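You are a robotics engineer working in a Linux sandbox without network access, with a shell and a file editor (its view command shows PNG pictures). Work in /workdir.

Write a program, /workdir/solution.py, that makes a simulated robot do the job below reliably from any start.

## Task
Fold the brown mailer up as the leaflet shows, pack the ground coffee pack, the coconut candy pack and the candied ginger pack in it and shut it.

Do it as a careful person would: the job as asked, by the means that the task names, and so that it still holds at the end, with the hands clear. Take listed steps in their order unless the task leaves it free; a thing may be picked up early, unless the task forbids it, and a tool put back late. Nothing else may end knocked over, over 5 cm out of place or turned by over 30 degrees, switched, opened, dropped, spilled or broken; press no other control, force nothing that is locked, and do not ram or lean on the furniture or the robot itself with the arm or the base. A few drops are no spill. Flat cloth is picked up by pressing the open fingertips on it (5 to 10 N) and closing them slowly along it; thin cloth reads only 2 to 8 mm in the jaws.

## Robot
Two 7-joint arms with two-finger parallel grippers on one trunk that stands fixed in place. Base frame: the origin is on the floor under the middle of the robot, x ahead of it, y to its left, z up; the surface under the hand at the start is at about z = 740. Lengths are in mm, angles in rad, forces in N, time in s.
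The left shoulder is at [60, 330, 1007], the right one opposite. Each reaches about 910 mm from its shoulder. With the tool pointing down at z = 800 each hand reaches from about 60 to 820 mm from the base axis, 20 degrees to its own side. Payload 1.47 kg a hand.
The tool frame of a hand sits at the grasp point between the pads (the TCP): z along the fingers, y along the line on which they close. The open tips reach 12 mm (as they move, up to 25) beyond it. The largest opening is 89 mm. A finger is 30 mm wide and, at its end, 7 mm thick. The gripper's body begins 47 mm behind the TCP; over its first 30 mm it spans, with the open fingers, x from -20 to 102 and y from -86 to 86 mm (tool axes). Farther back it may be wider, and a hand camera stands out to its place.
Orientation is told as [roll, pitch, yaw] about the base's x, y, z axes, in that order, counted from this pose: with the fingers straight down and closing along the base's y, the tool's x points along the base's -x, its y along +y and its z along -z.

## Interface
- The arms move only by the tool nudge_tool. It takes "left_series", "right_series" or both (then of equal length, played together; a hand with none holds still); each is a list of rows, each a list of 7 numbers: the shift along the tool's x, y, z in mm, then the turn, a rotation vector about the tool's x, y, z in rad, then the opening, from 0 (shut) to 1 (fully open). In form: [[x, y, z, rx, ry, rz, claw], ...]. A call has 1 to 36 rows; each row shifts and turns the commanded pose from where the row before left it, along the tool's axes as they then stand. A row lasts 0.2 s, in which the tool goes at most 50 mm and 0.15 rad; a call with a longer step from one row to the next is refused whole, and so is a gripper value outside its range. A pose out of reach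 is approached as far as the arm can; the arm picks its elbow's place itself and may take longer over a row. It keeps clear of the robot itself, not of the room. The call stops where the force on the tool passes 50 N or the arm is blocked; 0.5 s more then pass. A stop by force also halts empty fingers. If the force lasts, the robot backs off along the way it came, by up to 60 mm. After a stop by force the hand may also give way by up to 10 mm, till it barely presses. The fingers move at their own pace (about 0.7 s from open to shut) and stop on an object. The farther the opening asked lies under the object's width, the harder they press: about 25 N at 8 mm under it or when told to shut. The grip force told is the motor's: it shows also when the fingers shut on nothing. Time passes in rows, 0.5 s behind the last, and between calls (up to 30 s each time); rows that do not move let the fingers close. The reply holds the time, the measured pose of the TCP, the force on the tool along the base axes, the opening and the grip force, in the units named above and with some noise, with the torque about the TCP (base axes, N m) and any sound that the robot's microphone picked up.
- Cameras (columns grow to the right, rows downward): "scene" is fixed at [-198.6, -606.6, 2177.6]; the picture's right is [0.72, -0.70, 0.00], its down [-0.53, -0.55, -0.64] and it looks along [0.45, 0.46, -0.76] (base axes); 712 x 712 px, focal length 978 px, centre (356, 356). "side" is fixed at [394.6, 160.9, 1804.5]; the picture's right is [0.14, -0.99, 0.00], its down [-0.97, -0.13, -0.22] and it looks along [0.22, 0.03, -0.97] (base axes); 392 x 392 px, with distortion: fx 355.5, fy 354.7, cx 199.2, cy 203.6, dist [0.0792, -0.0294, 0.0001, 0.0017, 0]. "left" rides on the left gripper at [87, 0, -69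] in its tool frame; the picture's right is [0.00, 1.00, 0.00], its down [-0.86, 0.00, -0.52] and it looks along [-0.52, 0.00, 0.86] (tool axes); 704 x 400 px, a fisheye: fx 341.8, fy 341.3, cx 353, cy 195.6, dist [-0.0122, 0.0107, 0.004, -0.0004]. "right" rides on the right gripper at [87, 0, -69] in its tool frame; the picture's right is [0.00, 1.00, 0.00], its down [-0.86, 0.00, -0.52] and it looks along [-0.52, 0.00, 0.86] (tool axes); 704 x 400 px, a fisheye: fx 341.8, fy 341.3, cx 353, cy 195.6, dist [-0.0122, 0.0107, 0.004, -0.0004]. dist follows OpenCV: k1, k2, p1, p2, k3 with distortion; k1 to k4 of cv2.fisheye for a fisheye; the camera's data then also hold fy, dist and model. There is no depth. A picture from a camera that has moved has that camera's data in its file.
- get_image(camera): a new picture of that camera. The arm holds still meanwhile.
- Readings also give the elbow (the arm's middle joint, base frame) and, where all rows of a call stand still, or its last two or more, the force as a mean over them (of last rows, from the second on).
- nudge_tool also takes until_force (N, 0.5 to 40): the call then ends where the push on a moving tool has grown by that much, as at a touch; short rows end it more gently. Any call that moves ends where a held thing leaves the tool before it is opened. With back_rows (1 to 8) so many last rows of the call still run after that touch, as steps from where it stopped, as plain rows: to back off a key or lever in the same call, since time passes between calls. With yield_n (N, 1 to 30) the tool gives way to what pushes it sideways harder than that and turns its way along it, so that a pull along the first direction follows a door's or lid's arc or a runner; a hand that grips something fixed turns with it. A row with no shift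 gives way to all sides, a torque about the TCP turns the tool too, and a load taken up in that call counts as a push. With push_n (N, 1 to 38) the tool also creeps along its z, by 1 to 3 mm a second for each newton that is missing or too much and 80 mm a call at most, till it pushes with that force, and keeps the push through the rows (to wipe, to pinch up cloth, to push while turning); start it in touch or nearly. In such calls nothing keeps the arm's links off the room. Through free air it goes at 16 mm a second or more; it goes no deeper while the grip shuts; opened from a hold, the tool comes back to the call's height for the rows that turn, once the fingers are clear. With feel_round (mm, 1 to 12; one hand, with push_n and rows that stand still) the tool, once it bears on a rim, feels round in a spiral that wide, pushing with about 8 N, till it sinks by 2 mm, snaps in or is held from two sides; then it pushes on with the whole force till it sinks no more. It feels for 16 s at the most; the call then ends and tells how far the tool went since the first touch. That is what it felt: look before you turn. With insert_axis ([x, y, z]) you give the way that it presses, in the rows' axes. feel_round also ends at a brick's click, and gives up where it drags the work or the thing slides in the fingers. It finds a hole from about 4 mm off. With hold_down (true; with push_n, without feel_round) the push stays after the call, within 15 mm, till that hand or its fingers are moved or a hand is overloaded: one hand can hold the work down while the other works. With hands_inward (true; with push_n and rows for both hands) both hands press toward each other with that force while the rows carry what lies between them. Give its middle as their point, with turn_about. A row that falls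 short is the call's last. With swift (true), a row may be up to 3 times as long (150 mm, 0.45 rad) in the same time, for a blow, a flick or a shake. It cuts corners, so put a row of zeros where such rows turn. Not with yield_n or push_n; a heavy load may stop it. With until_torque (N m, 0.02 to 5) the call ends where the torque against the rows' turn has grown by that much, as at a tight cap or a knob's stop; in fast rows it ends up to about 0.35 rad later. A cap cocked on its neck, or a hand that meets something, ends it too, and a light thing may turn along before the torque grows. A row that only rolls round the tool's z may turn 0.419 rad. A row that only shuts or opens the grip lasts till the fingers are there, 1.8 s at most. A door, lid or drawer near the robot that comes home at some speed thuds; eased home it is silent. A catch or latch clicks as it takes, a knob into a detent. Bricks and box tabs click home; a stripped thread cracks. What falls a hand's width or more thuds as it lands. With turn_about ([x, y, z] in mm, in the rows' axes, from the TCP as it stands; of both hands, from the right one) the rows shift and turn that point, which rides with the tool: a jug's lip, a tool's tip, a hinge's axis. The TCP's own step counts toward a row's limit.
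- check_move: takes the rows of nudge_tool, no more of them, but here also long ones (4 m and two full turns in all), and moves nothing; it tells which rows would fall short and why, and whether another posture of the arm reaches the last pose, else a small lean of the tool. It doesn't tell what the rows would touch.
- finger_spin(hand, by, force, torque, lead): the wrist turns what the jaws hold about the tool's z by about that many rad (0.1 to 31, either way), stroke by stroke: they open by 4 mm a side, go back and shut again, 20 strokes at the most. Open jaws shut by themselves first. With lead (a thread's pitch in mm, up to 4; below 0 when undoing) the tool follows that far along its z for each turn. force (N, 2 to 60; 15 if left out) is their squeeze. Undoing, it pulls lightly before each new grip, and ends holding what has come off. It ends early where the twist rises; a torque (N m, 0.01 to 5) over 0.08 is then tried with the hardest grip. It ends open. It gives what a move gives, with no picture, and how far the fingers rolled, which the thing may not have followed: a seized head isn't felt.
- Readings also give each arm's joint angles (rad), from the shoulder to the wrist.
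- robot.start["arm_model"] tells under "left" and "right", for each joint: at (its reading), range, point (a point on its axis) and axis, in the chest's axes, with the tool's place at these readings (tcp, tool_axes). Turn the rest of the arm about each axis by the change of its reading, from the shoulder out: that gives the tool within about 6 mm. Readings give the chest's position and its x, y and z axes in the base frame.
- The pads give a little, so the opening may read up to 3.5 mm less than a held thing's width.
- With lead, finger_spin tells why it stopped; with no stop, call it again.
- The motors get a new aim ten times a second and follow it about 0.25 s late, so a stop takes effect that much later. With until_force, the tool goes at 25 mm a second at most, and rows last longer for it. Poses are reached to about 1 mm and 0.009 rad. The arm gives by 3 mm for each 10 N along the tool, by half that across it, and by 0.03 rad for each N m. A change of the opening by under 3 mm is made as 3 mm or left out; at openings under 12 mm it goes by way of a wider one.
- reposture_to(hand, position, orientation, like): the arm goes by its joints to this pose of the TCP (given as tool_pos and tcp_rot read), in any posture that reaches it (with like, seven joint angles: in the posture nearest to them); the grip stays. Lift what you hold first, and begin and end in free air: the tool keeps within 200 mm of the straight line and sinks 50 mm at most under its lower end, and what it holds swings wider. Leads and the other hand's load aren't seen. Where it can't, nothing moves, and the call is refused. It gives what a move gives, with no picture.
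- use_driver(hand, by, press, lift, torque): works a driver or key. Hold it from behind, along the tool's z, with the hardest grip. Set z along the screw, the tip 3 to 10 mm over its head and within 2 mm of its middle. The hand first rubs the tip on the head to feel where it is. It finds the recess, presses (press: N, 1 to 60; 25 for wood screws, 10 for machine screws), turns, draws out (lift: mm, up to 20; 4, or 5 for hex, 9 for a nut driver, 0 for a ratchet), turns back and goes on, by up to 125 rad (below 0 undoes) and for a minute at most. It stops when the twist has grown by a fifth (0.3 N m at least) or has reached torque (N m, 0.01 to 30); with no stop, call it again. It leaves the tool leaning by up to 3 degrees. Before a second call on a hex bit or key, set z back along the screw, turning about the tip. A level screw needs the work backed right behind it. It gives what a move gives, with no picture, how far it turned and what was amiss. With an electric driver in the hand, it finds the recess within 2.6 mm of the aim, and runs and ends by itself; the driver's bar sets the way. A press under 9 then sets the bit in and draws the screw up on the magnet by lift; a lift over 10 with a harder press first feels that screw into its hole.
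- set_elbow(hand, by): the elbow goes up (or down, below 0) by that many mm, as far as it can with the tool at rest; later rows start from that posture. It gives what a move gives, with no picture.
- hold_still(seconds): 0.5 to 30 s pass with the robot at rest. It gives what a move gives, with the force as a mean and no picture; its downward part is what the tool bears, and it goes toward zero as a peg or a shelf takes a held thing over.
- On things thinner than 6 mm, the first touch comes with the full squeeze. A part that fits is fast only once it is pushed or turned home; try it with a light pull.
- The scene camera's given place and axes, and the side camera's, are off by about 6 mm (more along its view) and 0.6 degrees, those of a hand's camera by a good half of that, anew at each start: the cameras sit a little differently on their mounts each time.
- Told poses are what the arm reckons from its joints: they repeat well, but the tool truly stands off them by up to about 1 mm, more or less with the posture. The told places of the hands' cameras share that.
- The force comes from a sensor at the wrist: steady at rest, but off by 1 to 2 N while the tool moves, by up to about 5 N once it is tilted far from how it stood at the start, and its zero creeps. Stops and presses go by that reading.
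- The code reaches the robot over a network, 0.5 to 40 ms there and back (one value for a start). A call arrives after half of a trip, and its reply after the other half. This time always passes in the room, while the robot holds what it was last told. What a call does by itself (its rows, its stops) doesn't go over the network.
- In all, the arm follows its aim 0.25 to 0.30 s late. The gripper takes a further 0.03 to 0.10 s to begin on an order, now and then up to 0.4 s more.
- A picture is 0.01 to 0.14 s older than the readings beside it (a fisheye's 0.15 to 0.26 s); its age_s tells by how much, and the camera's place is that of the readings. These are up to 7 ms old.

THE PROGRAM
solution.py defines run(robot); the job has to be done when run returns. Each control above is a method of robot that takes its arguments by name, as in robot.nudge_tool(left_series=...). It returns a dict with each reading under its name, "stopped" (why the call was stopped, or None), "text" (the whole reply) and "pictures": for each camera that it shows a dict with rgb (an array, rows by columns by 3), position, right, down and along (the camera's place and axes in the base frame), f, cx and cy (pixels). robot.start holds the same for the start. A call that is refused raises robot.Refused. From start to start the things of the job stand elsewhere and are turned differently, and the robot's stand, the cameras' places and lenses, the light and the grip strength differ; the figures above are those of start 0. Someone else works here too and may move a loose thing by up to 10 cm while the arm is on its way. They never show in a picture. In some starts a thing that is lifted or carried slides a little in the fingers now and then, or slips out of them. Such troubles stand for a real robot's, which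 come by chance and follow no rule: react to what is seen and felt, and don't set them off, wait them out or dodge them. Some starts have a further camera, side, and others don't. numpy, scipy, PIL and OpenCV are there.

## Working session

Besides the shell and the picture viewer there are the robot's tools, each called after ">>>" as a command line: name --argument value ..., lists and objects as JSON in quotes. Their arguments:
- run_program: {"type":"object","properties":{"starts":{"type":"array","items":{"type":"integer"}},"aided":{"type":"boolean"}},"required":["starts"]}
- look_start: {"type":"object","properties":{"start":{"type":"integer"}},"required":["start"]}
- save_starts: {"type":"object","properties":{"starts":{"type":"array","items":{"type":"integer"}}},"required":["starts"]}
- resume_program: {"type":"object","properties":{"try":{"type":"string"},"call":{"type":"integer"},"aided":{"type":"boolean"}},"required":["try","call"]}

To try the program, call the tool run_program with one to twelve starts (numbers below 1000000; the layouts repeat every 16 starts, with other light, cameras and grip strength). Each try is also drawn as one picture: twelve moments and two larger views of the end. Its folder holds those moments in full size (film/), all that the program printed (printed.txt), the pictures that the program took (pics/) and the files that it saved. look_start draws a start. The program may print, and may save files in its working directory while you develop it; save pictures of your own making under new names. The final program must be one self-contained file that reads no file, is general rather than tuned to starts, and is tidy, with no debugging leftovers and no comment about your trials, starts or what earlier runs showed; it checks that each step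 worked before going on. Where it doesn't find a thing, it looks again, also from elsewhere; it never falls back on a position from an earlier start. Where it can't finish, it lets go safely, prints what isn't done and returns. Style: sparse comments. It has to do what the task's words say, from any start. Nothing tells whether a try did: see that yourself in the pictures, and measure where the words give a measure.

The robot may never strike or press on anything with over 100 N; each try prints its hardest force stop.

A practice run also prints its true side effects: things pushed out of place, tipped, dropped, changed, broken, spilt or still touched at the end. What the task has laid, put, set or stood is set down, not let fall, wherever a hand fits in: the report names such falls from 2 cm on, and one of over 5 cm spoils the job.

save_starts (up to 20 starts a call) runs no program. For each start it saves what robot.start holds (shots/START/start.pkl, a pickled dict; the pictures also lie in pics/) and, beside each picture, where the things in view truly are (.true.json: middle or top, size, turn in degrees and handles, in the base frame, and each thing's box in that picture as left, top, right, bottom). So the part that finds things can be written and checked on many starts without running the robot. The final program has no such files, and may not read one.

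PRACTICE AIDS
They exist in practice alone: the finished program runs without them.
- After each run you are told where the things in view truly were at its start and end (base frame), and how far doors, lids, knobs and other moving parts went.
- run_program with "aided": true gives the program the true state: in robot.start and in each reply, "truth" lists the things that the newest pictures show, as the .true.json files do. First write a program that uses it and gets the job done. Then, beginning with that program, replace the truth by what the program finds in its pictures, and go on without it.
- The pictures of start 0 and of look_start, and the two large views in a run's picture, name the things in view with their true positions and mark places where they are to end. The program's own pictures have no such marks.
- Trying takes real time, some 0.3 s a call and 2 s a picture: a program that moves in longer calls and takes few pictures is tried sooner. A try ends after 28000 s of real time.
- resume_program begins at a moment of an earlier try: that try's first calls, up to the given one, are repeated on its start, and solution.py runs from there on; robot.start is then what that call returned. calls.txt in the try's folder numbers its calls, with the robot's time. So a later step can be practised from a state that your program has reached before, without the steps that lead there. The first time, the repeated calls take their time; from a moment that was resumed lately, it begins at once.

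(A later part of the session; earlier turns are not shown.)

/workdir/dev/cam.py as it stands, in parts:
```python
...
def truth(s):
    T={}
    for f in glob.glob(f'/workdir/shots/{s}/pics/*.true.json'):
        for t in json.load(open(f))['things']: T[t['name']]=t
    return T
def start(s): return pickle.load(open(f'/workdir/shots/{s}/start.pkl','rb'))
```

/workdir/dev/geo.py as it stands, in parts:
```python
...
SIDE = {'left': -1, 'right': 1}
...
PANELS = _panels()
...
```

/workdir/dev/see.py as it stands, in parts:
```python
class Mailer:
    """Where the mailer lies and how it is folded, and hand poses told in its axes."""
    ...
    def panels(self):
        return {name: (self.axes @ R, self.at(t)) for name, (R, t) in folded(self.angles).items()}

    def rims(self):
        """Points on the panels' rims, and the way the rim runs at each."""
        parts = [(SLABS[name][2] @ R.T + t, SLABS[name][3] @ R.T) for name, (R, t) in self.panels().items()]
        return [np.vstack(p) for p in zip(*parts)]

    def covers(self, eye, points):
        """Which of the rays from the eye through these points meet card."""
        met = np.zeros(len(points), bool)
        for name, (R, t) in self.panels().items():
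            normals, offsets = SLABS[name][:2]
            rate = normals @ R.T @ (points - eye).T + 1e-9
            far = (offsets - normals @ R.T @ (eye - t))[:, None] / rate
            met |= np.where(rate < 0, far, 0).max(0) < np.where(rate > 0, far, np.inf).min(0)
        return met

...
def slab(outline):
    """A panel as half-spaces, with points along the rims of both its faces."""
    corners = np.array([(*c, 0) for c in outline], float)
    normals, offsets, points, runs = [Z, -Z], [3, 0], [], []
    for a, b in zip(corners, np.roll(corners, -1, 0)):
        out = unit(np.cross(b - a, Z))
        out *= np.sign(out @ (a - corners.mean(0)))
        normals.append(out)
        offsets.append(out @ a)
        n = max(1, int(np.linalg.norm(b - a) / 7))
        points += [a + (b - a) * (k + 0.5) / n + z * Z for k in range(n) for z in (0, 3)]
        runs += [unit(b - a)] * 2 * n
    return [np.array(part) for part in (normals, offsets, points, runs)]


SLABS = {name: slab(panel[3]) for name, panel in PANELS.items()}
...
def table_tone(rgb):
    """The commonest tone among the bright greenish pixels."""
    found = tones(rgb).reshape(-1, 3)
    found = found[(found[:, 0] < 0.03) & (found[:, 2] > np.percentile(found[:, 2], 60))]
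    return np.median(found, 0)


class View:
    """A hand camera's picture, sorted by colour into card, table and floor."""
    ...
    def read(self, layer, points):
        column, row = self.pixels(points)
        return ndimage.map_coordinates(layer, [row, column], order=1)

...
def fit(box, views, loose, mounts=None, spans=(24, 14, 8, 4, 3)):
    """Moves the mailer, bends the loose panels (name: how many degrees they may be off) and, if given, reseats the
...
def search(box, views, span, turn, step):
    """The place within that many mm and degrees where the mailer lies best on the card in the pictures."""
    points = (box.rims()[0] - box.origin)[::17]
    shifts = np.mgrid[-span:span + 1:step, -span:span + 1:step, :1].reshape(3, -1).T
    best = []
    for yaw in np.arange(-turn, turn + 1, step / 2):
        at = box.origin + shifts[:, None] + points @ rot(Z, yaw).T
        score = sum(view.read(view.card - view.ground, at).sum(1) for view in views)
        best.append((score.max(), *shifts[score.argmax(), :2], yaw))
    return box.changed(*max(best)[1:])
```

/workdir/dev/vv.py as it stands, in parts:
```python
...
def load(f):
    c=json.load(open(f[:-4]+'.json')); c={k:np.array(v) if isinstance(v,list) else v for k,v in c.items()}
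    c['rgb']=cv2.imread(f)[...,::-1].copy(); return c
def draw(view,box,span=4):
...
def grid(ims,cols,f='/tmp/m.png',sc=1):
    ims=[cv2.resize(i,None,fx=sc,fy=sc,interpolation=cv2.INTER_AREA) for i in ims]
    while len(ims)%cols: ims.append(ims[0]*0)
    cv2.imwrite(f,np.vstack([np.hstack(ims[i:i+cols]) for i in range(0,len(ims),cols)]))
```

```bash
cd /workdir/dev && for f in e11 e12 e18 e23 e24 e27 e28 e30; do echo "=== $f"; cat $f.py; done; echo; cat v2.py vv.py cam.py
```

```text
=== e11


def run(robot):
    a = Arms(robot); edge = 450; ang(a)
    for name, spot in (('candied ginger pack', (edge + 70, -420)), ('coconut candy pack', (edge + 180, -420))):
        t = TRUTH[name]; park(a, 'right', t['centre'], t['yaw'], spot)
    box = slide_to_edge(a, lambda: ang(a, 'drag'), edge)
    a.move({'left': [raised(box.tips(vec(-15, 78, 0), HOLD_MIDDLE), 120)], 'right': [box.tips(vec(60, -150, 150), from_front(30))]})
    crease_back(a, box); box = ang(a, 'B done')
    fold_front(a, box); box = ang(a, 'C done')
    a.move({'right': [box.tips(vec(200, -130, 120), from_front(30))]})
    a.lift('left', 80); ang(a, 'C free')
    hold(a, 'left', box, -185, 0, HOLD_MIDDLE, 76, 30, over=100); box = ang(a, 'held')
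    a.move({'right': [box.tips(vec(220, -50, 150), leaning(30, 0, Y))]})
    fold_back(a, box); box = ang(a, 'D done')
    a.lift('left', 110); box = ang(a, 'free')
=== e12


def run(robot):
    a = Arms(robot); edge = 450
    box = Mailer(503, 21, -92)
    a.move({'right': [box.tips(vec(200, -130, 130), from_front(30))], 'left': [raised(a.aim['left'], 30)]})
    hold(a, 'left', box, -15, -25, leaning(-10, 25, -X), over=70); box = ang(a, 'held')
    a.move({'right': [box.tips(vec(240, 50, 130), leaning(40, 0, Y))]})
    fold_back(a, box, 15, 110, 2); ang(a, 'D1 done')
    a.lift('left', 40)
    a.move({'right': [box.tips(vec(240, 0, 130), leaning(30, 0, Y)), box.tips(vec(100, -150, 130), from_front(30))]}); box = ang(a, 'free')
    fold_front(a, box); box = ang(a, 'C done')
    a.move({'right': [box.tips(vec(200, -130, 120), from_front(30))]})
    a.lift('left', 80); ang(a, 'C free')
    hold(a, 'left', box, -185, 0, HOLD_MIDDLE, 76, 30, over=80); box = ang(a, 'held')
    a.move({'right': [box.tips(vec(240, 0, 130), leaning(30, 0, Y))]})
    fold_back(a, box, 45, 146, 7); box = ang(a, 'D done')
    a.lift('left', 110); box = ang(a, 'free')
=== e18


def run(robot):
    a = Arms(robot); edge = 430; box = ang(a)
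    a.move({'left': [box.tips(vec(-240, 0, 130), leaning(-30))], 'right': [box.tips(vec(140, -55, 130), leaning(camera=X), 34)]})
    grip_front(a, 'right', box, 65); box = ang(a, 'gripped')
    fold_ears(a, 'left', box); ang(a, 'left ears', ('scene', 'left'))
    let_go(a, 'right')
    a.move({'right': [box.tips(vec(220, -30, 130), leaning(30))]}); box = ang(a, 'free')
    a.move({'left': [box.tips(vec(-120, -55, 110), leaning(camera=-X), 34)]})
    grip_front(a, 'left', box, -65); box = ang(a, 'gripped')
    fold_ears(a, 'right', box); ang(a, 'right ears', ('scene', 'right'))
    let_go(a, 'left')
    a.move({'left': [box.tips(vec(-220, -30, 130), leaning(-30))]}); box = ang(a, 'free')
    hold_ears(a, 'right', box); box = ang(a)
    carry(a, 'right', box, Mailer(edge + 25, 20, -78)); st(a, box, 'carried'); box = ang(a, 'carried')
    roll_side(a, 'left', box); ang(a, 'left side', ('scene', 'left'))
    let_go(a, 'right'); ang(a, 'end', ('scene', 'left'))
=== e23


def run(robot):
    a = Arms(robot); edge = 430; box = ang(a)
    hold_side(a, 'left', box); st(a, box, 'held'); box = ang(a)
    a.move({'right': [box.tips(vec(230, -40, 130), leaning(30))]})
    carry(a, 'left', box, Mailer(edge + 25, 0, -102)); st(a, box, 'carried'); box = ang(a, 'carried')
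    roll_side(a, 'right', box); box = ang(a, 'right side', ('scene', 'right'))
    carry(a, 'left', box, Mailer(edge + 75, 0, -90)); st(a, box, 'carried'); box = ang(a, 'carried')
    release(a, 'left', 34); ang(a, 'end', ('scene', 'left', 'right'))
=== e24


def run(robot):
    a = Arms(robot); edge = 430; box = ang(a)
    a.move({'right': [box.tips(vec(260, -40, 150), leaning(0, 12))]})
    for name, hand, u in (('ground coffee pack', 'left', -56), ('coconut candy pack', 'right', 0), ('candied ginger pack', 'right', 56)):
        t = TRUTH[name]; pack_away(a, hand, t['centre'], t['yaw'], box, u); box = ang(a, name, ('scene', hand))
        print(TRUTH[name]['centre'], TRUTH[name]['yaw'])
    a.move({'right': [box.tips(vec(110, -35, 100), leaning(0, 20), 28)]})
    hold_side(a, 'right', box); st(a, box, 'held'); box = ang(a)
    fold_wing(a, 'left', box); ang(a, 'left wing', ('scene', 'left'))
    release(a, 'right', 28); 
    a.move({'right': [box.tips(vec(230, -40, 150), leaning(20, 12))]}); box = ang(a, 'free')
    a.move({'left': [box.tips(vec(-150, -60, 110), leaning(0, 20), 28)]})
    hold_side(a, 'left', box); st(a, box, 'held'); box = ang(a)
    fold_wing(a, 'right', box); ang(a, 'right wing', ('scene', 'right'))
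=== e27


def run(robot):
    a = Arms(robot); edge = 430; box = ang(a)
    a.holding.add('left'); a._resync('left', 0)
    release(a, 'left', 28, 0)
    a.move({'left': [box.tips(vec(-99.5, -35, 88), leaning(0, 20), 28), box.tips(vec(-200, -50, 130), leaning(-20, 10))]})
    a.move({'right': [box.tips(vec(150, -60, 110), leaning(0, 20), 28)]})
    hold_side(a, 'right', box); box = ang(a)
    a.move({'left': [box.tips(vec(-160, -20, 150), leaning(-20, 10)), round_wing(box, -1, 50)]})
    a.move({'left': [round_wing(box, -1, t) for t in [*range(50, 181, 10), 185]]}, step=8, wait=35)
    a.move({'left': [round_wing(box, -1, t) for t in range(185, 69, -10)] + [box.tips(vec(-160, -20, 150), leaning(-20, 10))]}, step=12); ang(a, 'left wing', ('scene', 'left'))
    release(a, 'right', 28, 0)
    a.move({'right': [box.tips(vec(99.5, -35, 88), leaning(0, 20), 28), box.tips(vec(200, -50, 130), leaning(20, 10))]})
    a.move({'left': [box.tips(vec(-150, -60, 110), leaning(0, 20), 28)]})
    hold_side(a, 'left', box); box = ang(a, 'held', ('scene', 'right'))
    a.move({'right': [box.tips(vec(200, 0, 240), frame(-Z, X), 40)]})
    crease_tuck(a, 'right', box); ang(a, 'creased', ('scene', 'right'))
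=== e28


def run(robot):
    a = Arms(robot); edge = 430; box = ang(a); hand = 'right'
    a.holding.add('left'); a._resync('left', 0)
    a.move({'right': [box.tips(vec(120, -40, 230), frame(-Z, X), 75)]})
    release(a, 'left', 28, 0)
    a.move({'left': [box.tips(vec(-99.5, -35, 88), leaning(0, 20), 28), box.tips(vec(-150, -30, 110), leaning(-30, 0), 0)]})
    box = ang(a)
    top = on_wall_top(box, -1)
    a.move({'left': [(top[0] - 40 * top[1][:, 2], *top[1:])]})
    a.press('left', top, 20); st(a, box, 'held'); box = ang(a)
    first = behind_lid(box, -3, 75)
    a.move({hand: [raised(first, 70)]}); a.move({hand: [first]}, step=20)
    for ts in (range(0, 26, 5), range(30, 53, 4)):
        a.move({hand: [behind_lid(box, t, 75) for t in ts]}, step=8); st(a, box, 'lid'); ang(a, cams=('scene', hand))
    a.move({hand: [astride(box, 52, 64, 80)]}, step=4, wait=3); st(a, box, 'astride'); ang(a, cams=('scene', hand))
    for lid, t, s in ((52, 80, 74), (52, 95, 66), (52, 110, 58), (60, 110, 55), (68, 106, 55)):
        a.move({hand: [astride(box, lid, t, s)]}, step=3, turn=0.04, wait=1); st(a, box, f'astride {lid} {t}'); ang(a, cams=('scene', hand, 'left'))
=== e30


def run(robot):
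    a = Arms(robot); edge = 430; box = ang(a); hand = 'right'
    top = on_wall_top(box, -1)
    a.move({'left': [(top[0] - 30 * top[1][:, 2] + 15 * Z, *top[1:])]})
    a.press('left', top, 20); st(a, box, 'held'); box = ang(a)
    first = behind_lid(box, 40, 75)
    a.move({hand: [raised(first, 40)]}); a.move({hand: [first]}, step=20)
    a.move({hand: [behind_lid(box, t, 75) for t in range(40, 53, 4)]}, step=8); st(a, box, 'lid'); ang(a, cams=('scene', hand))
    a.move({hand: [astride(box, 52, 60, 82)]}, step=4, wait=3); st(a, box, 'astride'); ang(a, cams=('scene', hand))
    for lid, t, s in ((52, 80, 74), (52, 95, 66), (52, 105, 60), (53, 114, 56), (61, 114, 54), (68, 110, 53)):
        a.move({hand: [astride(box, lid, t, s)]}, step=3, turn=0.04, wait=1); st(a, box, f'astride {lid} {t}', [hand]); ang(a, cams=('scene', hand, 'left'))
    gap = a.aim[hand][2]
    for z, lean in ((71, 12), (62, 7), (55, 0), (51, 0)):
        a.move({hand: [pushing_lid(box, z, lean, gap)]}, step=3, turn=0.04, wait=1); st(a, box, f'push {z}', [hand]); ang(a, cams=('scene', hand, 'left'))
        if TRUTH['lid']['now'] < 67: return
        if 'left' in a.holding:
            a.holding.discard('left'); p, R, _ = a.aim['left']; a.move({'left': [(p + 8 * Z, R, 0), (p + 8 * Z - 50 * R[:, 2], R, 0)]}, step=10); ang(a, 'let go')
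    a.move({hand: [raised(a.aim[hand], 60)]}, step=3); ang(a, 'free', cams=('scene', hand, 'left'))
    a.wait(5); ang(a, 'free', cams=('scene', hand, 'left'))

from vv import *
ims=[]
for s in range(16):
    S=start(s); m=truth(s)['brown mailer']
    V=[View(h,S['pictures'][h],table_tone(S['pictures'][h]['rgb']),np.zeros(6)) for h in SIDE]
    t=time.time(); b=search(Mailer(560,0,0),V,240,180,20); t1=time.time()
    b2,q=fit(b,V,{}); t2=time.time()
    print(s,m['centre'][:2],m['yaw'],b.origin[:2],b.yaw,b2.origin[:2]-m['centre'][:2],round((b2.yaw-m['yaw']+180)%360-180,1),round(q,2),round(t1-t,2),round(t2-t1,2))
    if s in (0,6,9): ims+=[draw(v,b2) for v in V]
grid(ims,2)
import json, glob, time, sys
from cam import start, truth
exec(open('/workdir/dev/geo.py').read()); exec(open('/workdir/dev/see.py').read())
np.set_printoptions(precision=2,suppress=True,linewidth=220)
def load(f):
    c=json.load(open(f[:-4]+'.json')); c={k:np.array(v) if isinstance(v,list) else v for k,v in c.items()}
    c['rgb']=cv2.imread(f)[...,::-1].copy(); return c
def draw(view,box,span=4):
    im=view.picture['rgb'][...,::-1].copy(); P,T=box.rims()
    out=np.cross(P-view.eye,T); out/=np.linalg.norm(out,axis=1)[:,None]
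    sil=np.flatnonzero(box.covers(view.eye,P-.5*out)!=box.covers(view.eye,P+.5*out))
    idx,pl,_=view.outline(box,span); m=np.sum((P[idx]-view.eye)@view.axes*pl,1); good=set(idx[abs(m)<2])
    for i in sil:
        u,v=view.pixels(P[i]); 
        if abs(u)<2000 and abs(v)<2000: cv2.circle(im,(int(u*16),int(v*16)),20,(0,255,0) if i in good else (255,0,255),-1,cv2.LINE_AA,4)
    return im
def grid(ims,cols,f='/tmp/m.png',sc=1):
    ims=[cv2.resize(i,None,fx=sc,fy=sc,interpolation=cv2.INTER_AREA) for i in ims]
    while len(ims)%cols: ims.append(ims[0]*0)
    cv2.imwrite(f,np.vstack([np.hstack(ims[i:i+cols]) for i in range(0,len(ims),cols)]))
import numpy as np, cv2, json, glob, pickle
def project(c, P):
    P=np.asarray(P,float); d=P-np.asarray(c['position'])
    x=d@np.asarray(c['right']); y=d@np.asarray(c['down']); z=d@np.asarray(c['along'])
    f=c['f']; fy=c.get('fy',f); m=c.get('model')
    if m=='fisheye':
        r=np.hypot(x,y)+1e-12; th=np.arctan2(r,z); k=c['dist']
        t=th*(1+k[0]*th**2+k[1]*th**4+k[2]*th**6+k[3]*th**8)
        u=x/r*t; v=y/r*t
    else:
        u=x/z; v=y/z
        if m:
            k1,k2,p1,p2,k3=c['dist']; r2=u*u+v*v; s=1+k1*r2+k2*r2**2+k3*r2**3
            u,v=u*s+2*p1*u*v+p2*(r2+2*u*u), v*s+p1*(r2+2*v*v)+2*p2*u*v
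    return np.stack([u*f+c['cx'],v*fy+c['cy']],-1)
def warp(c,o,ex,ey,w,h,res=1.0):
    X,Y=np.meshgrid(np.arange(w)*res,np.arange(h)*res)
    P=np.asarray(o)+X[...,None]*np.asarray(ex)+Y[...,None]*np.asarray(ey)
    uv=project(c,P).astype(np.float32)
    return cv2.remap(c['rgb'],uv[...,0],uv[...,1],cv2.INTER_CUBIC)
def truth(s):
    T={}
    for f in glob.glob(f'/workdir/shots/{s}/pics/*.true.json'):
        for t in json.load(open(f))['things']: T[t['name']]=t
    return T
def start(s): return pickle.load(open(f'/workdir/shots/{s}/start.pkl','rb'))
```

View /workdir/start0/pics/000_scene.png

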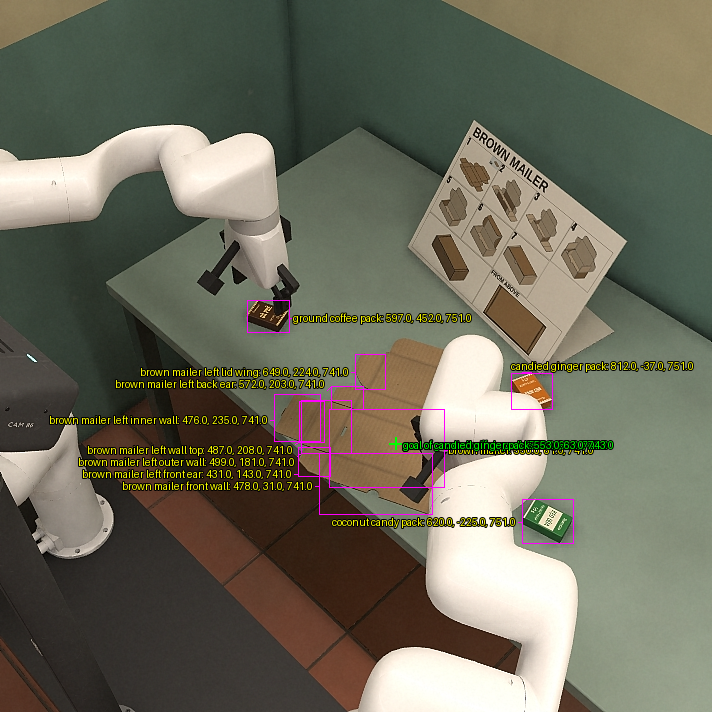

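```bash
cd /workdir/dev && nproc && free -g | head -2 && cat > /tmp/v3.py <<'E'
from vv import *
ims=[]
for s in (0,6,9):
    S=start(s); m=truth(s)['brown mailer']
    V=[View(h,S['pictures'][h],table_tone(S['pictures'][h]['rgb']),np.zeros(6)) for h in SIDE]
    b=Mailer(*m['centre'][:2],m['yaw'])
    for v in V:
        ims.append(draw(v,b))
        ims.append((np.dstack([v.floor,v.table,v.card])*255).astype(np.uint8))
grid(ims,4,sc=0.6)
E
PYTHONPATH=. python3 /tmp/v3.py
```

```text
2
               total        used        free      shared  buff/cache   available
Mem:               3           0           3           0           0           3Traceback (most recent call last):
  File "/tmp/v3.py", line 1, in <module>
    from vv import *
  File "/workdir/dev/vv.py", line 2, in <module>
    from cam import start, truth
  File "/workdir/dev/cam.py", line 1, in <module>
    import numpy as np, cv2, json, glob, pickle
ModuleNotFoundError: No module named 'cv2'
```

View /tmp/m.png

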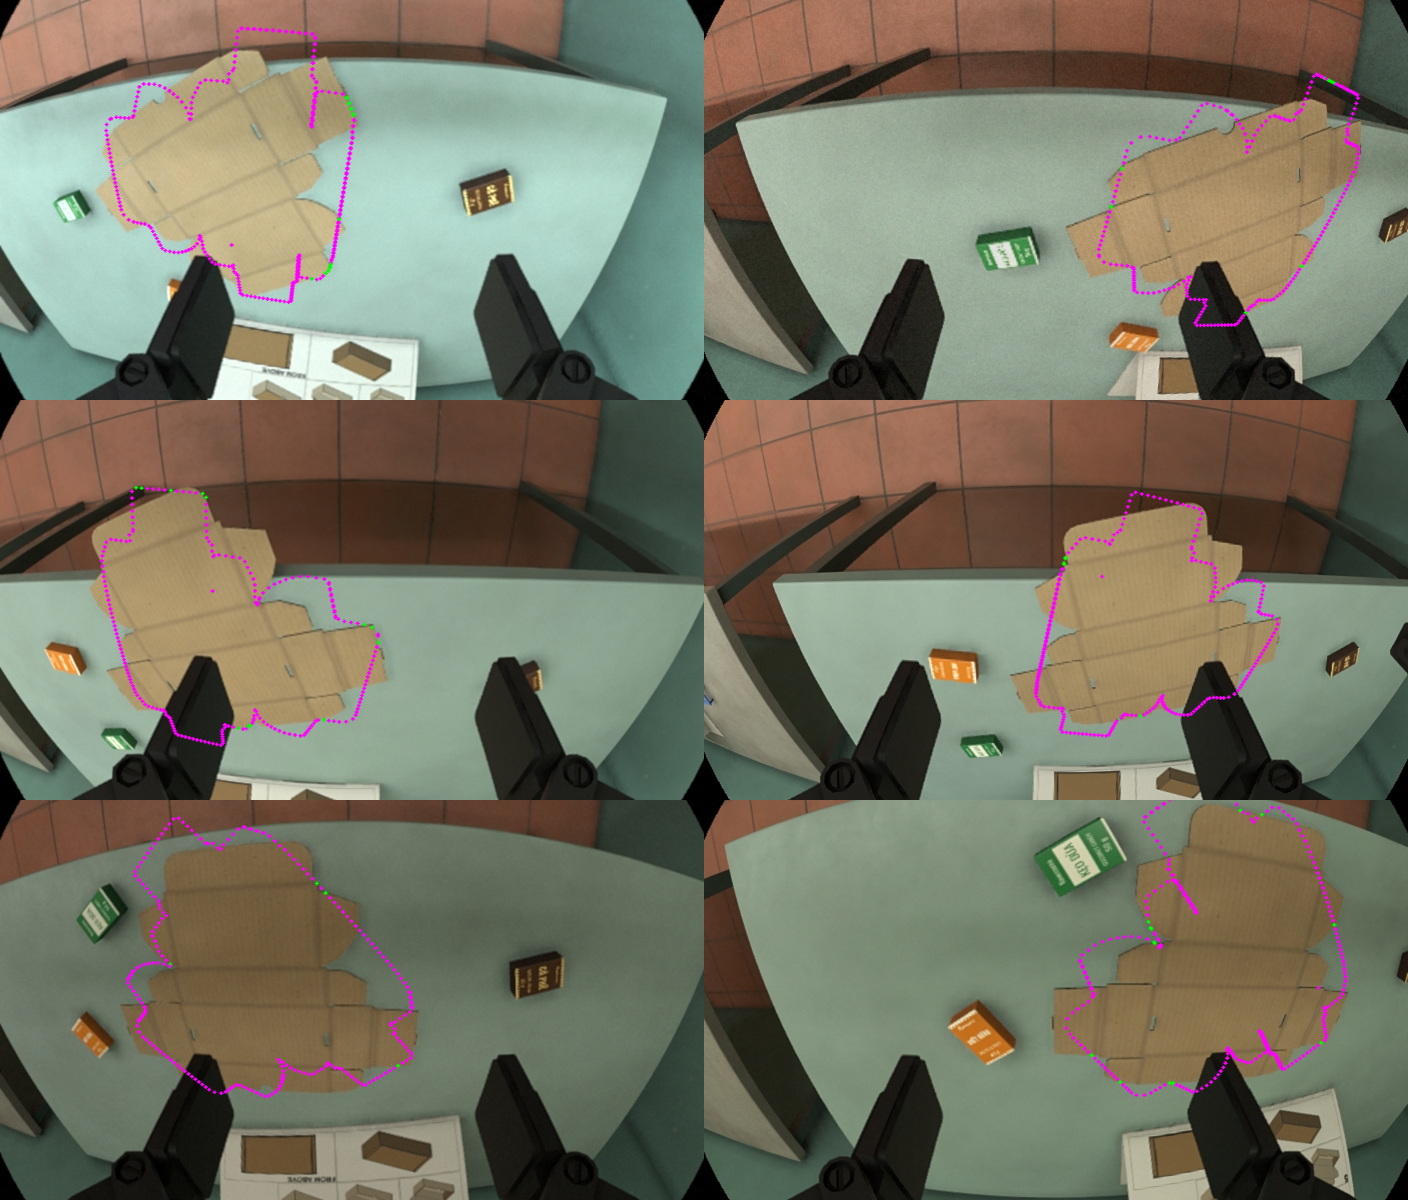

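```bash
cd /workdir/dev && echo $PYTHONPATH && python3 - <<'E'
s=open('see.py').read()
s=s.replace('''    return [np.array(part) for part in (normals, offsets, points, runs)]
''','''    grid = np.mgrid[-210:211:20, -95:250:20, 3:4].reshape(3, -1).T
    inside = grid[np.all(grid @ np.array(normals[2:]).T < np.array(offsets[2:]) - 2, 1)]
    return [np.array(part) for part in (normals, offsets, points, runs, inside)]
''')
s=s.replace('''    def covers(self''','''    def faces(self):
        return np.vstack([SLABS[name][4] @ R.T + t for name, (R, t) in self.panels().items()])

    def covers(self''')
s=s.replace("points = (box.rims()[0] - box.origin)[::17]","points = box.faces() - box.origin")
open('see.py','w').write(s)
E
python3 v2.py
```

```text
0 [550.0, 61.0] -67.0 [540.  80.] -70.0 [-2.61  0.44] 1.0 0.28 1.12 0.08
1 [334.0, -13.0] -78.0 [340. -20.] -80.0 [-0.22 -1.87] -0.3 0.39 0.78 0.07
2 [614.0, 119.0] -80.0 [620. 120.] -80.0 [-1.99 -4.8 ] 0.5 0.29 0.66 0.07
3 [579.0, -25.0] -100.0 [580. -20.] -100.0 [-0.41 -3.76] -0.8 0.3 0.81 0.07
4 [544.0, 13.0] -63.0 [540.  20.] -60.0 [-0.86  0.54] -0.5 0.45 0.7 0.08
5 [612.0, 123.0] 13.0 [600. 120.] 10.0 [-0.83  0.82] 0.0 0.45 0.72 0.08
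6 [685.0, -60.0] 104.0 [680. -60.] 100.0 [1.5  1.86] -0.5 0.33 0.79 0.08
7 [572.0, 72.0] -87.0 [580.  80.] -90.0 [-0.9 -4.8] -0.6 0.3 0.76 0.08
8 [604.0, -128.0] -128.0 [ 600. -120.] -130.0 [-1.95 -0.83] 0.2 0.5 0.74 0.08
9 [650.0, -45.0] 89.0 [640. -40.] 90.0 [-6.2   3.72] 0.7 0.42 0.69 0.08
10 [675.0, 28.0] 63.0 [660.  20.] 60.0 [ 1.02 -0.12] 0.0 0.43 0.69 0.07
11 [552.0, 119.0] -135.0 [540. 100.] -130.0 [-1.53 -0.54] 0.7 0.38 0.74 0.07
12 [518.0, -87.0] -87.0 [520. -80.] -90.0 [-2.78 -2.94] 1.0 0.52 0.75 0.08
13 [582.0, 19.0] -101.0 [580.  20.] -100.0 [-0.57  3.34] -0.2 0.5 0.62 0.08
14 [459.0, -26.0] -96.0 [460. -20.] -100.0 [-0.06 -3.71] 1.1 0.32 0.73 0.08
15 [633.0, 36.0] 152.0 [620.  40.] 150.0 [-9.02  1.5 ] 0.1 0.42 0.63 0.08
```

```bash
cd /workdir/dev && python3 - <<'E'
from vv import *
T=truth(7); m=T['brown mailer']; b=Mailer(*m['centre'][:2],m['yaw'])
for n,t in T.items(): print(n,{k:v for k,v in t.items() if k not in ('name','box')})
acc=0;cnt=0
res=0.5
U,Vv=np.meshgrid(np.arange(-240,240,res),np.arange(270,-125,-res))
for s in range(16):
    S=start(s); m=truth(s)['brown mailer']
    V=[View(h,S['pictures'][h],table_tone(S['pictures'][h]['rgb']),np.zeros(6)) for h in SIDE]
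    mounts={h:np.zeros(6) for h in SIDE}
    b=search(Mailer(560,0,0),V,240,180,20); b,q=fit(b,V,{}); b,q=fit(b,V,{},mounts,spans=(8,6,4,3,3))
    print(s,b.origin[:2]-m['centre'][:2],round((b.yaw-m['yaw']+180)%360-180,1),round(q,2),mounts['left'],mounts['right'])
    P=b.origin+np.dstack([U,Vv,U*0+1.5])@b.axes.T
    for v in V:
        c=v.read(v.card,P); g=v.read(v.ground,P); w=(np.linalg.norm(P-v.eye,axis=2)/300)**-4
        acc=acc+c*w; cnt=cnt+(c+g)*w
im=(acc/(cnt+1e-6)*255).astype(np.uint8); im=cv2.cvtColor(im,cv2.COLOR_GRAY2BGR)
np.save('/tmp/mean.npy',acc/(cnt+1e-6))
for n,p in PANELS.items():
    cv2.polylines(im,[np.int32([((u+240)/res,(270-v)/res) for u,v in p[3]])],True,(0,0,255),1)
cv2.imwrite('/tmp/m.png',im)
E
```

```text
brown mailer {'centre': [572.0, 72.0, 741.0], 'size': [206.0, 103.0, 3.0], 'yaw': -87.0, 'tilt': 0, 'foot_top_z': [740.0, 743.0]}
ground coffee pack {'centre': [580.0, 370.0, 751.0], 'size': [44.0, 70.0, 22.0], 'yaw': 35.0, 'tilt': 0, 'foot_top_z': [740.0, 762.0]}
brown mailer inside {'top': [576.0, 72.0, 743.0], 'size': [162.0, 76.0], 'yaw': -87.0}
coconut candy pack {'centre': [694.0, -144.0, 751.0], 'size': [44.0, 70.0, 22.0], 'yaw': -159.0, 'tilt': 0, 'foot_top_z': [740.0, 762.0]}
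candied ginger pack {'centre': [524.0, -211.0, 751.0], 'size': [44.0, 70.0, 22.0], 'yaw': 161.0, 'tilt': 0, 'foot_top_z': [740.0, 762.0]}
brown mailer left inner wall {'centre': [564.0, 261.0, 741.0], 'handles': [[563.0, 279.0, 741.0]], 'moves': 'turns', 'axis': [1.0, 0.04, 0.0], 'pivot': [565.0, 235.0, 741.0], 'now': 0.0, 'shut_open': [90.0, 0.0]}
brown mailer left wall top {'centre': [565.0, 232.0, 741.0], 'moves': 'turns', 'axis': [1.0, 0.04, 0.0], 'pivot': [566.0, 228.0, 741.0], 'now': -0.0, 'shut_open': [90.0, 0.0]}
brown mailer left back ear {'centre': [644.0, 198.0, 741.0], 'handles': [[639.0, 215.0, 741.0]], 'moves': 'turns', 'axis': [1.0, 0.04, 0.0], 'pivot': [647.0, 175.0, 741.0], 'now': 0.0, 'shut_open': [90.0, 0.0]}
brown mailer left outer wall {'centre': [567.0, 202.0, 741.0], 'moves': 'turns', 'axis': [1.0, 0.04, 0.0], 'pivot': [568.0, 175.0, 741.0], 'now': -0.0, 'shut_open': [90.0, 0.0]}
brown mailer left lid wing {'centre': [722.0, 190.0, 741.0], 'handles': [[732.0, 207.0, 741.0]], 'moves': 'turns', 'axis': [1.0, 0.04, 0.0], 'pivot': [721.0, 171.0, 741.0], 'now': 0.0, 'shut_open': [90.0, 0.0]}
brown mailer left front ear {'centre': [490.0, 191.0, 741.0], 'handles': [[494.0, 208.0, 741.0]], 'moves': 'turns', 'axis': [1.0, 0.04, 0.0], 'pivot': [489.0, 168.0, 741.0], 'now': -0.0, 'shut_open': [90.0, 0.0]}
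brown mailer back wall {'centre': [650.0, 76.0, 741.0], 'moves': 'turns', 'axis': [0.04, -1.0, 0.0], 'pivot': [624.0, 74.0, 741.0], 'now': -0.0, 'shut_open': [90.0, 0.0]}
brown mailer lid {'centre': [727.0, 79.0, 741.0], 'moves': 'turns', 'axis': [0.04, -1.0, 0.0], 'pivot': [677.0, 77.0, 741.0], 'now': -0.0, 'shut_open': [90.0, 0.0]}
brown mailer front wall {'centre': [495.0, 69.0, 741.0], 'moves': 'turns', 'axis': [-0.04, 1.0, 0.0], 'pivot': [521.0, 70.0, 741.0], 'now': 0.0, 'shut_open': [90.0, 0.0]}
brown mailer right front ear {'centre': [501.0, -53.0, 741.0], 'handles': [[506.0, -70.0, 741.0]], 'moves': 'turns', 'axis': [-1.0, -0.04, 0.0], 'pivot': [498.0, -31.0, 741.0], 'now': -0.0, 'shut_open': [90.0, 0.0]}
brown mailer tuck flap {'centre': [799.0, 82.0, 741.0], 'handles': [[814.0, 83.0, 741.0]], 'moves': 'turns', 'axis': [0.04, -1.0, 0.0], 'pivot': [776.0, 81.0, 741.0], 'now': -0.0, 'shut_open': [90.0, 0.0]}
0 [0.27 2.1 ] 0.2 0.45 [ 1.63  1.45 -0.18 -0.26  0.05  0.17] [-1.64 -0.91 -0.75 -0.12 -0.07 -0.36]
1 [ 1.83 -1.58] -0.3 0.59 [ 3.03 -1.25 -1.26  0.14  0.16  0.25] [-3.04  2.68 -1.11 -0.08 -0.11  0.19]
2 [ 2.85 -3.12] 0.3 0.52 [ 0.71  1.45 -3.4  -0.52 -0.05 -0.05] [-0.72 -0.18  1.25  0.07 -0.34 -0.04]
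3 [-0.69 -4.89] -0.8 0.43 [-0.44 -0.76 -0.72 -0.05 -0.09 -0.02] [ 0.45  1.14  0.1  -0.22  0.01  0.24]
4 [0.59 1.68] -0.8 0.55 [ 1.4   1.58 -2.   -0.36 -0.05  0.16] [-1.4  -0.53  0.23 -0.09  0.24 -0.09]
5 [3.36 0.17] -0.2 0.69 [ 0.05  2.97 -1.14 -0.27  0.09 -0.25] [-0.05 -2.3   0.    0.01 -0.2  -0.11]
6 [-2.13  0.02] -0.3 0.62 [ 0.96 -0.88  1.7   0.2   0.01  0.04] [-0.95 -0.68  0.92  0.34 -0.3  -0.22]
7 [ 1.62 -1.54] -0.9 0.55 [ 2.19  2.38 -0.34 -0.4   0.33 -0.27] [-2.21  0.24 -4.02 -0.2  -0.03  0.32]
8 [-2.08 -2.25] 0.5 0.57 [ 1.12  0.08 -1.78  0.15  0.01 -0.22] [-1.11 -0.03  1.7   0.1  -0.    0.36]
9 [-3.84  0.15] 0.4 0.71 [ 1.52 -1.46 -1.05  0.33 -0.11 -0.15] [-1.5   1.17  1.52 -0.09 -0.28  0.11]
10 [2.   2.43] -0.3 0.63 [ 2.11  0.16 -1.97 -0.02  0.29  0.07] [-2.11  1.85 -1.35 -0.17  0.    0.21]
11 [ 2.02 -1.91] 0.7 0.7 [-0.07  1.72 -1.88 -0.37  0.   -0.13] [ 0.08 -0.12 -0.8   0.26  0.12  0.05]
12 [ 0.33 -3.48] 0.9 0.66 [ 0.86  0.62 -3.58 -0.24 -0.06  0.06] [-0.87  1.41  0.17 -0.12 -0.01  0.08]
13 [ 1.15 -0.99] -0.1 0.6 [ 1.85  0.14 -1.2  -0.12  0.25 -0.1 ] [-1.83  0.09  0.81 -0.12 -0.3   0.09]
14 [-1.82 -5.86] 0.3 0.55 [ 1.02 -0.61 -3.81  0.17 -0.21  0.08] [-1.01 -0.12  5.04  0.44 -0.18 -0.  ]
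15 [-2.51 -1.91] 0.0 0.53 [ 1.93 -2.58 -0.68  0.11  0.05 -0.01] [-1.91  2.58  0.61 -0.32 -0.31  0.17]
```

View /tmp/m.png

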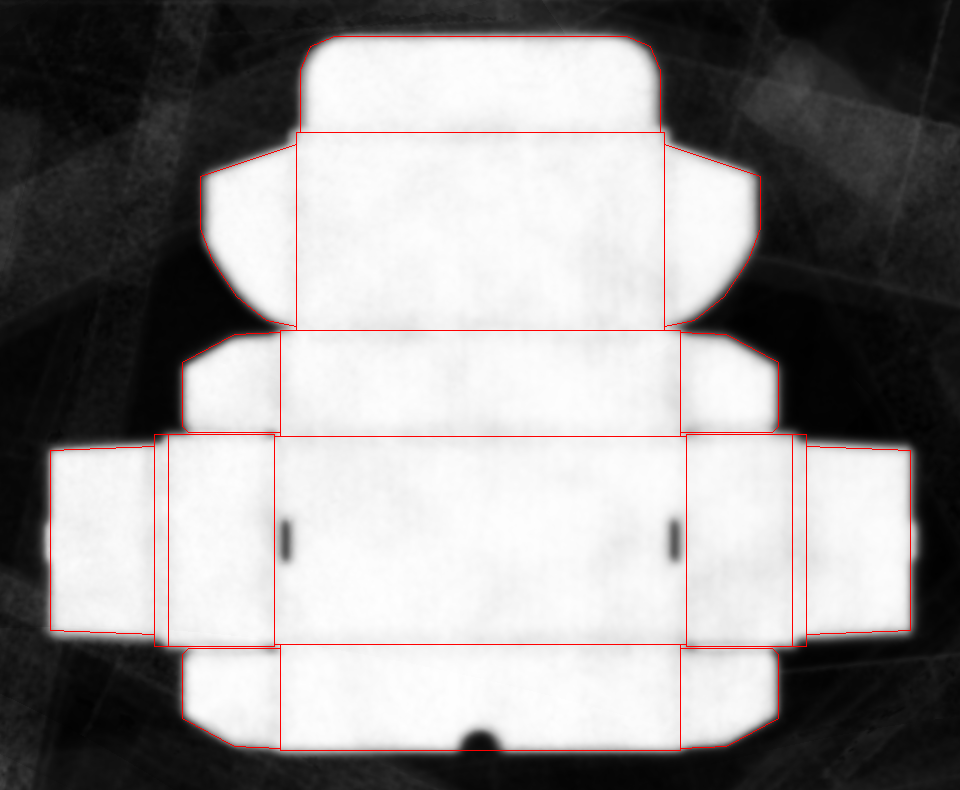

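```bash
cd /workdir/dev && python3 - <<'E'
from vv import *
M=np.load('/tmp/mean.npy'); M=(M+M[:,::-1])/2; res=.5
def rd(u,v): return ndimage.map_coordinates(M,[(270-np.atleast_1d(v))/res,(np.atleast_1d(u)+240-.25)/res],order=1)
t=np.arange(0,240,.1)
for v in (-104,-100,-95,-90,-85,-70,-58,-48,-44,-30,0,30,44,48,58,70,85,90,95,100,110,114,120,130,140,150,160,170,180,185,190,195,200,205,210,230,240,245,250):
    r=rd(t,t*0+v); i=np.flatnonzero(r>.53); print(v, round(t[i[-1]],1) if len(i) else None,end='; ')
print()
t=np.arange(-125,270,.1)
for u in (30,60,75,85,96,105,115,125,135,145,153,160,166,175,200,212):
    r=rd(t*0+u,t)>.53; print(u,t[np.flatnonzero(np.diff(r*1))].round(1))
E
```

```text
-104 103.2; -100 126.9; -95 135.6; -90 143.9; -85 148.0; -70 148.4; -58 147.2; -48 187.5; -44 215.0; -30 215.5; 0 217.8; 30 215.4; 44 214.7; 48 177.0; 58 147.2; 70 148.3; 85 147.9; 90 142.7; 95 134.1; 100 125.1; 110 103.1; 114 109.6; 120 116.6; 130 125.0; 140 131.8; 150 137.0; 160 137.7; 170 137.7; 180 137.5; 185 132.1; 190 118.5; 195 104.6; 200 95.0; 205 92.4; 210 89.2; 230 89.0; 240 86.1; 245 82.7; 250 75.4; 
30 [-105.6  252.6]
60 [-105.7  252.6]
75 [-105.8  250.2]
85 [-105.8  241.9]
96 [-105.7   -8.6    8.   198.6]
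105 [-103.6  102.5  110.9  194.8]
115 [-102.8  101.7  118.4  191.3]
125 [-101.   100.   129.8  187.6]
135 [-95.4  94.5 145.4 183.6]
145 [-89.4  88.6]
153 [-53.5  52.9]
160 [-49.9  49.2]
166 [-49.   48.4]
175 [-48.8  48. ]
200 [-47.4  46.7]
212 [-46.7  45.8]
```

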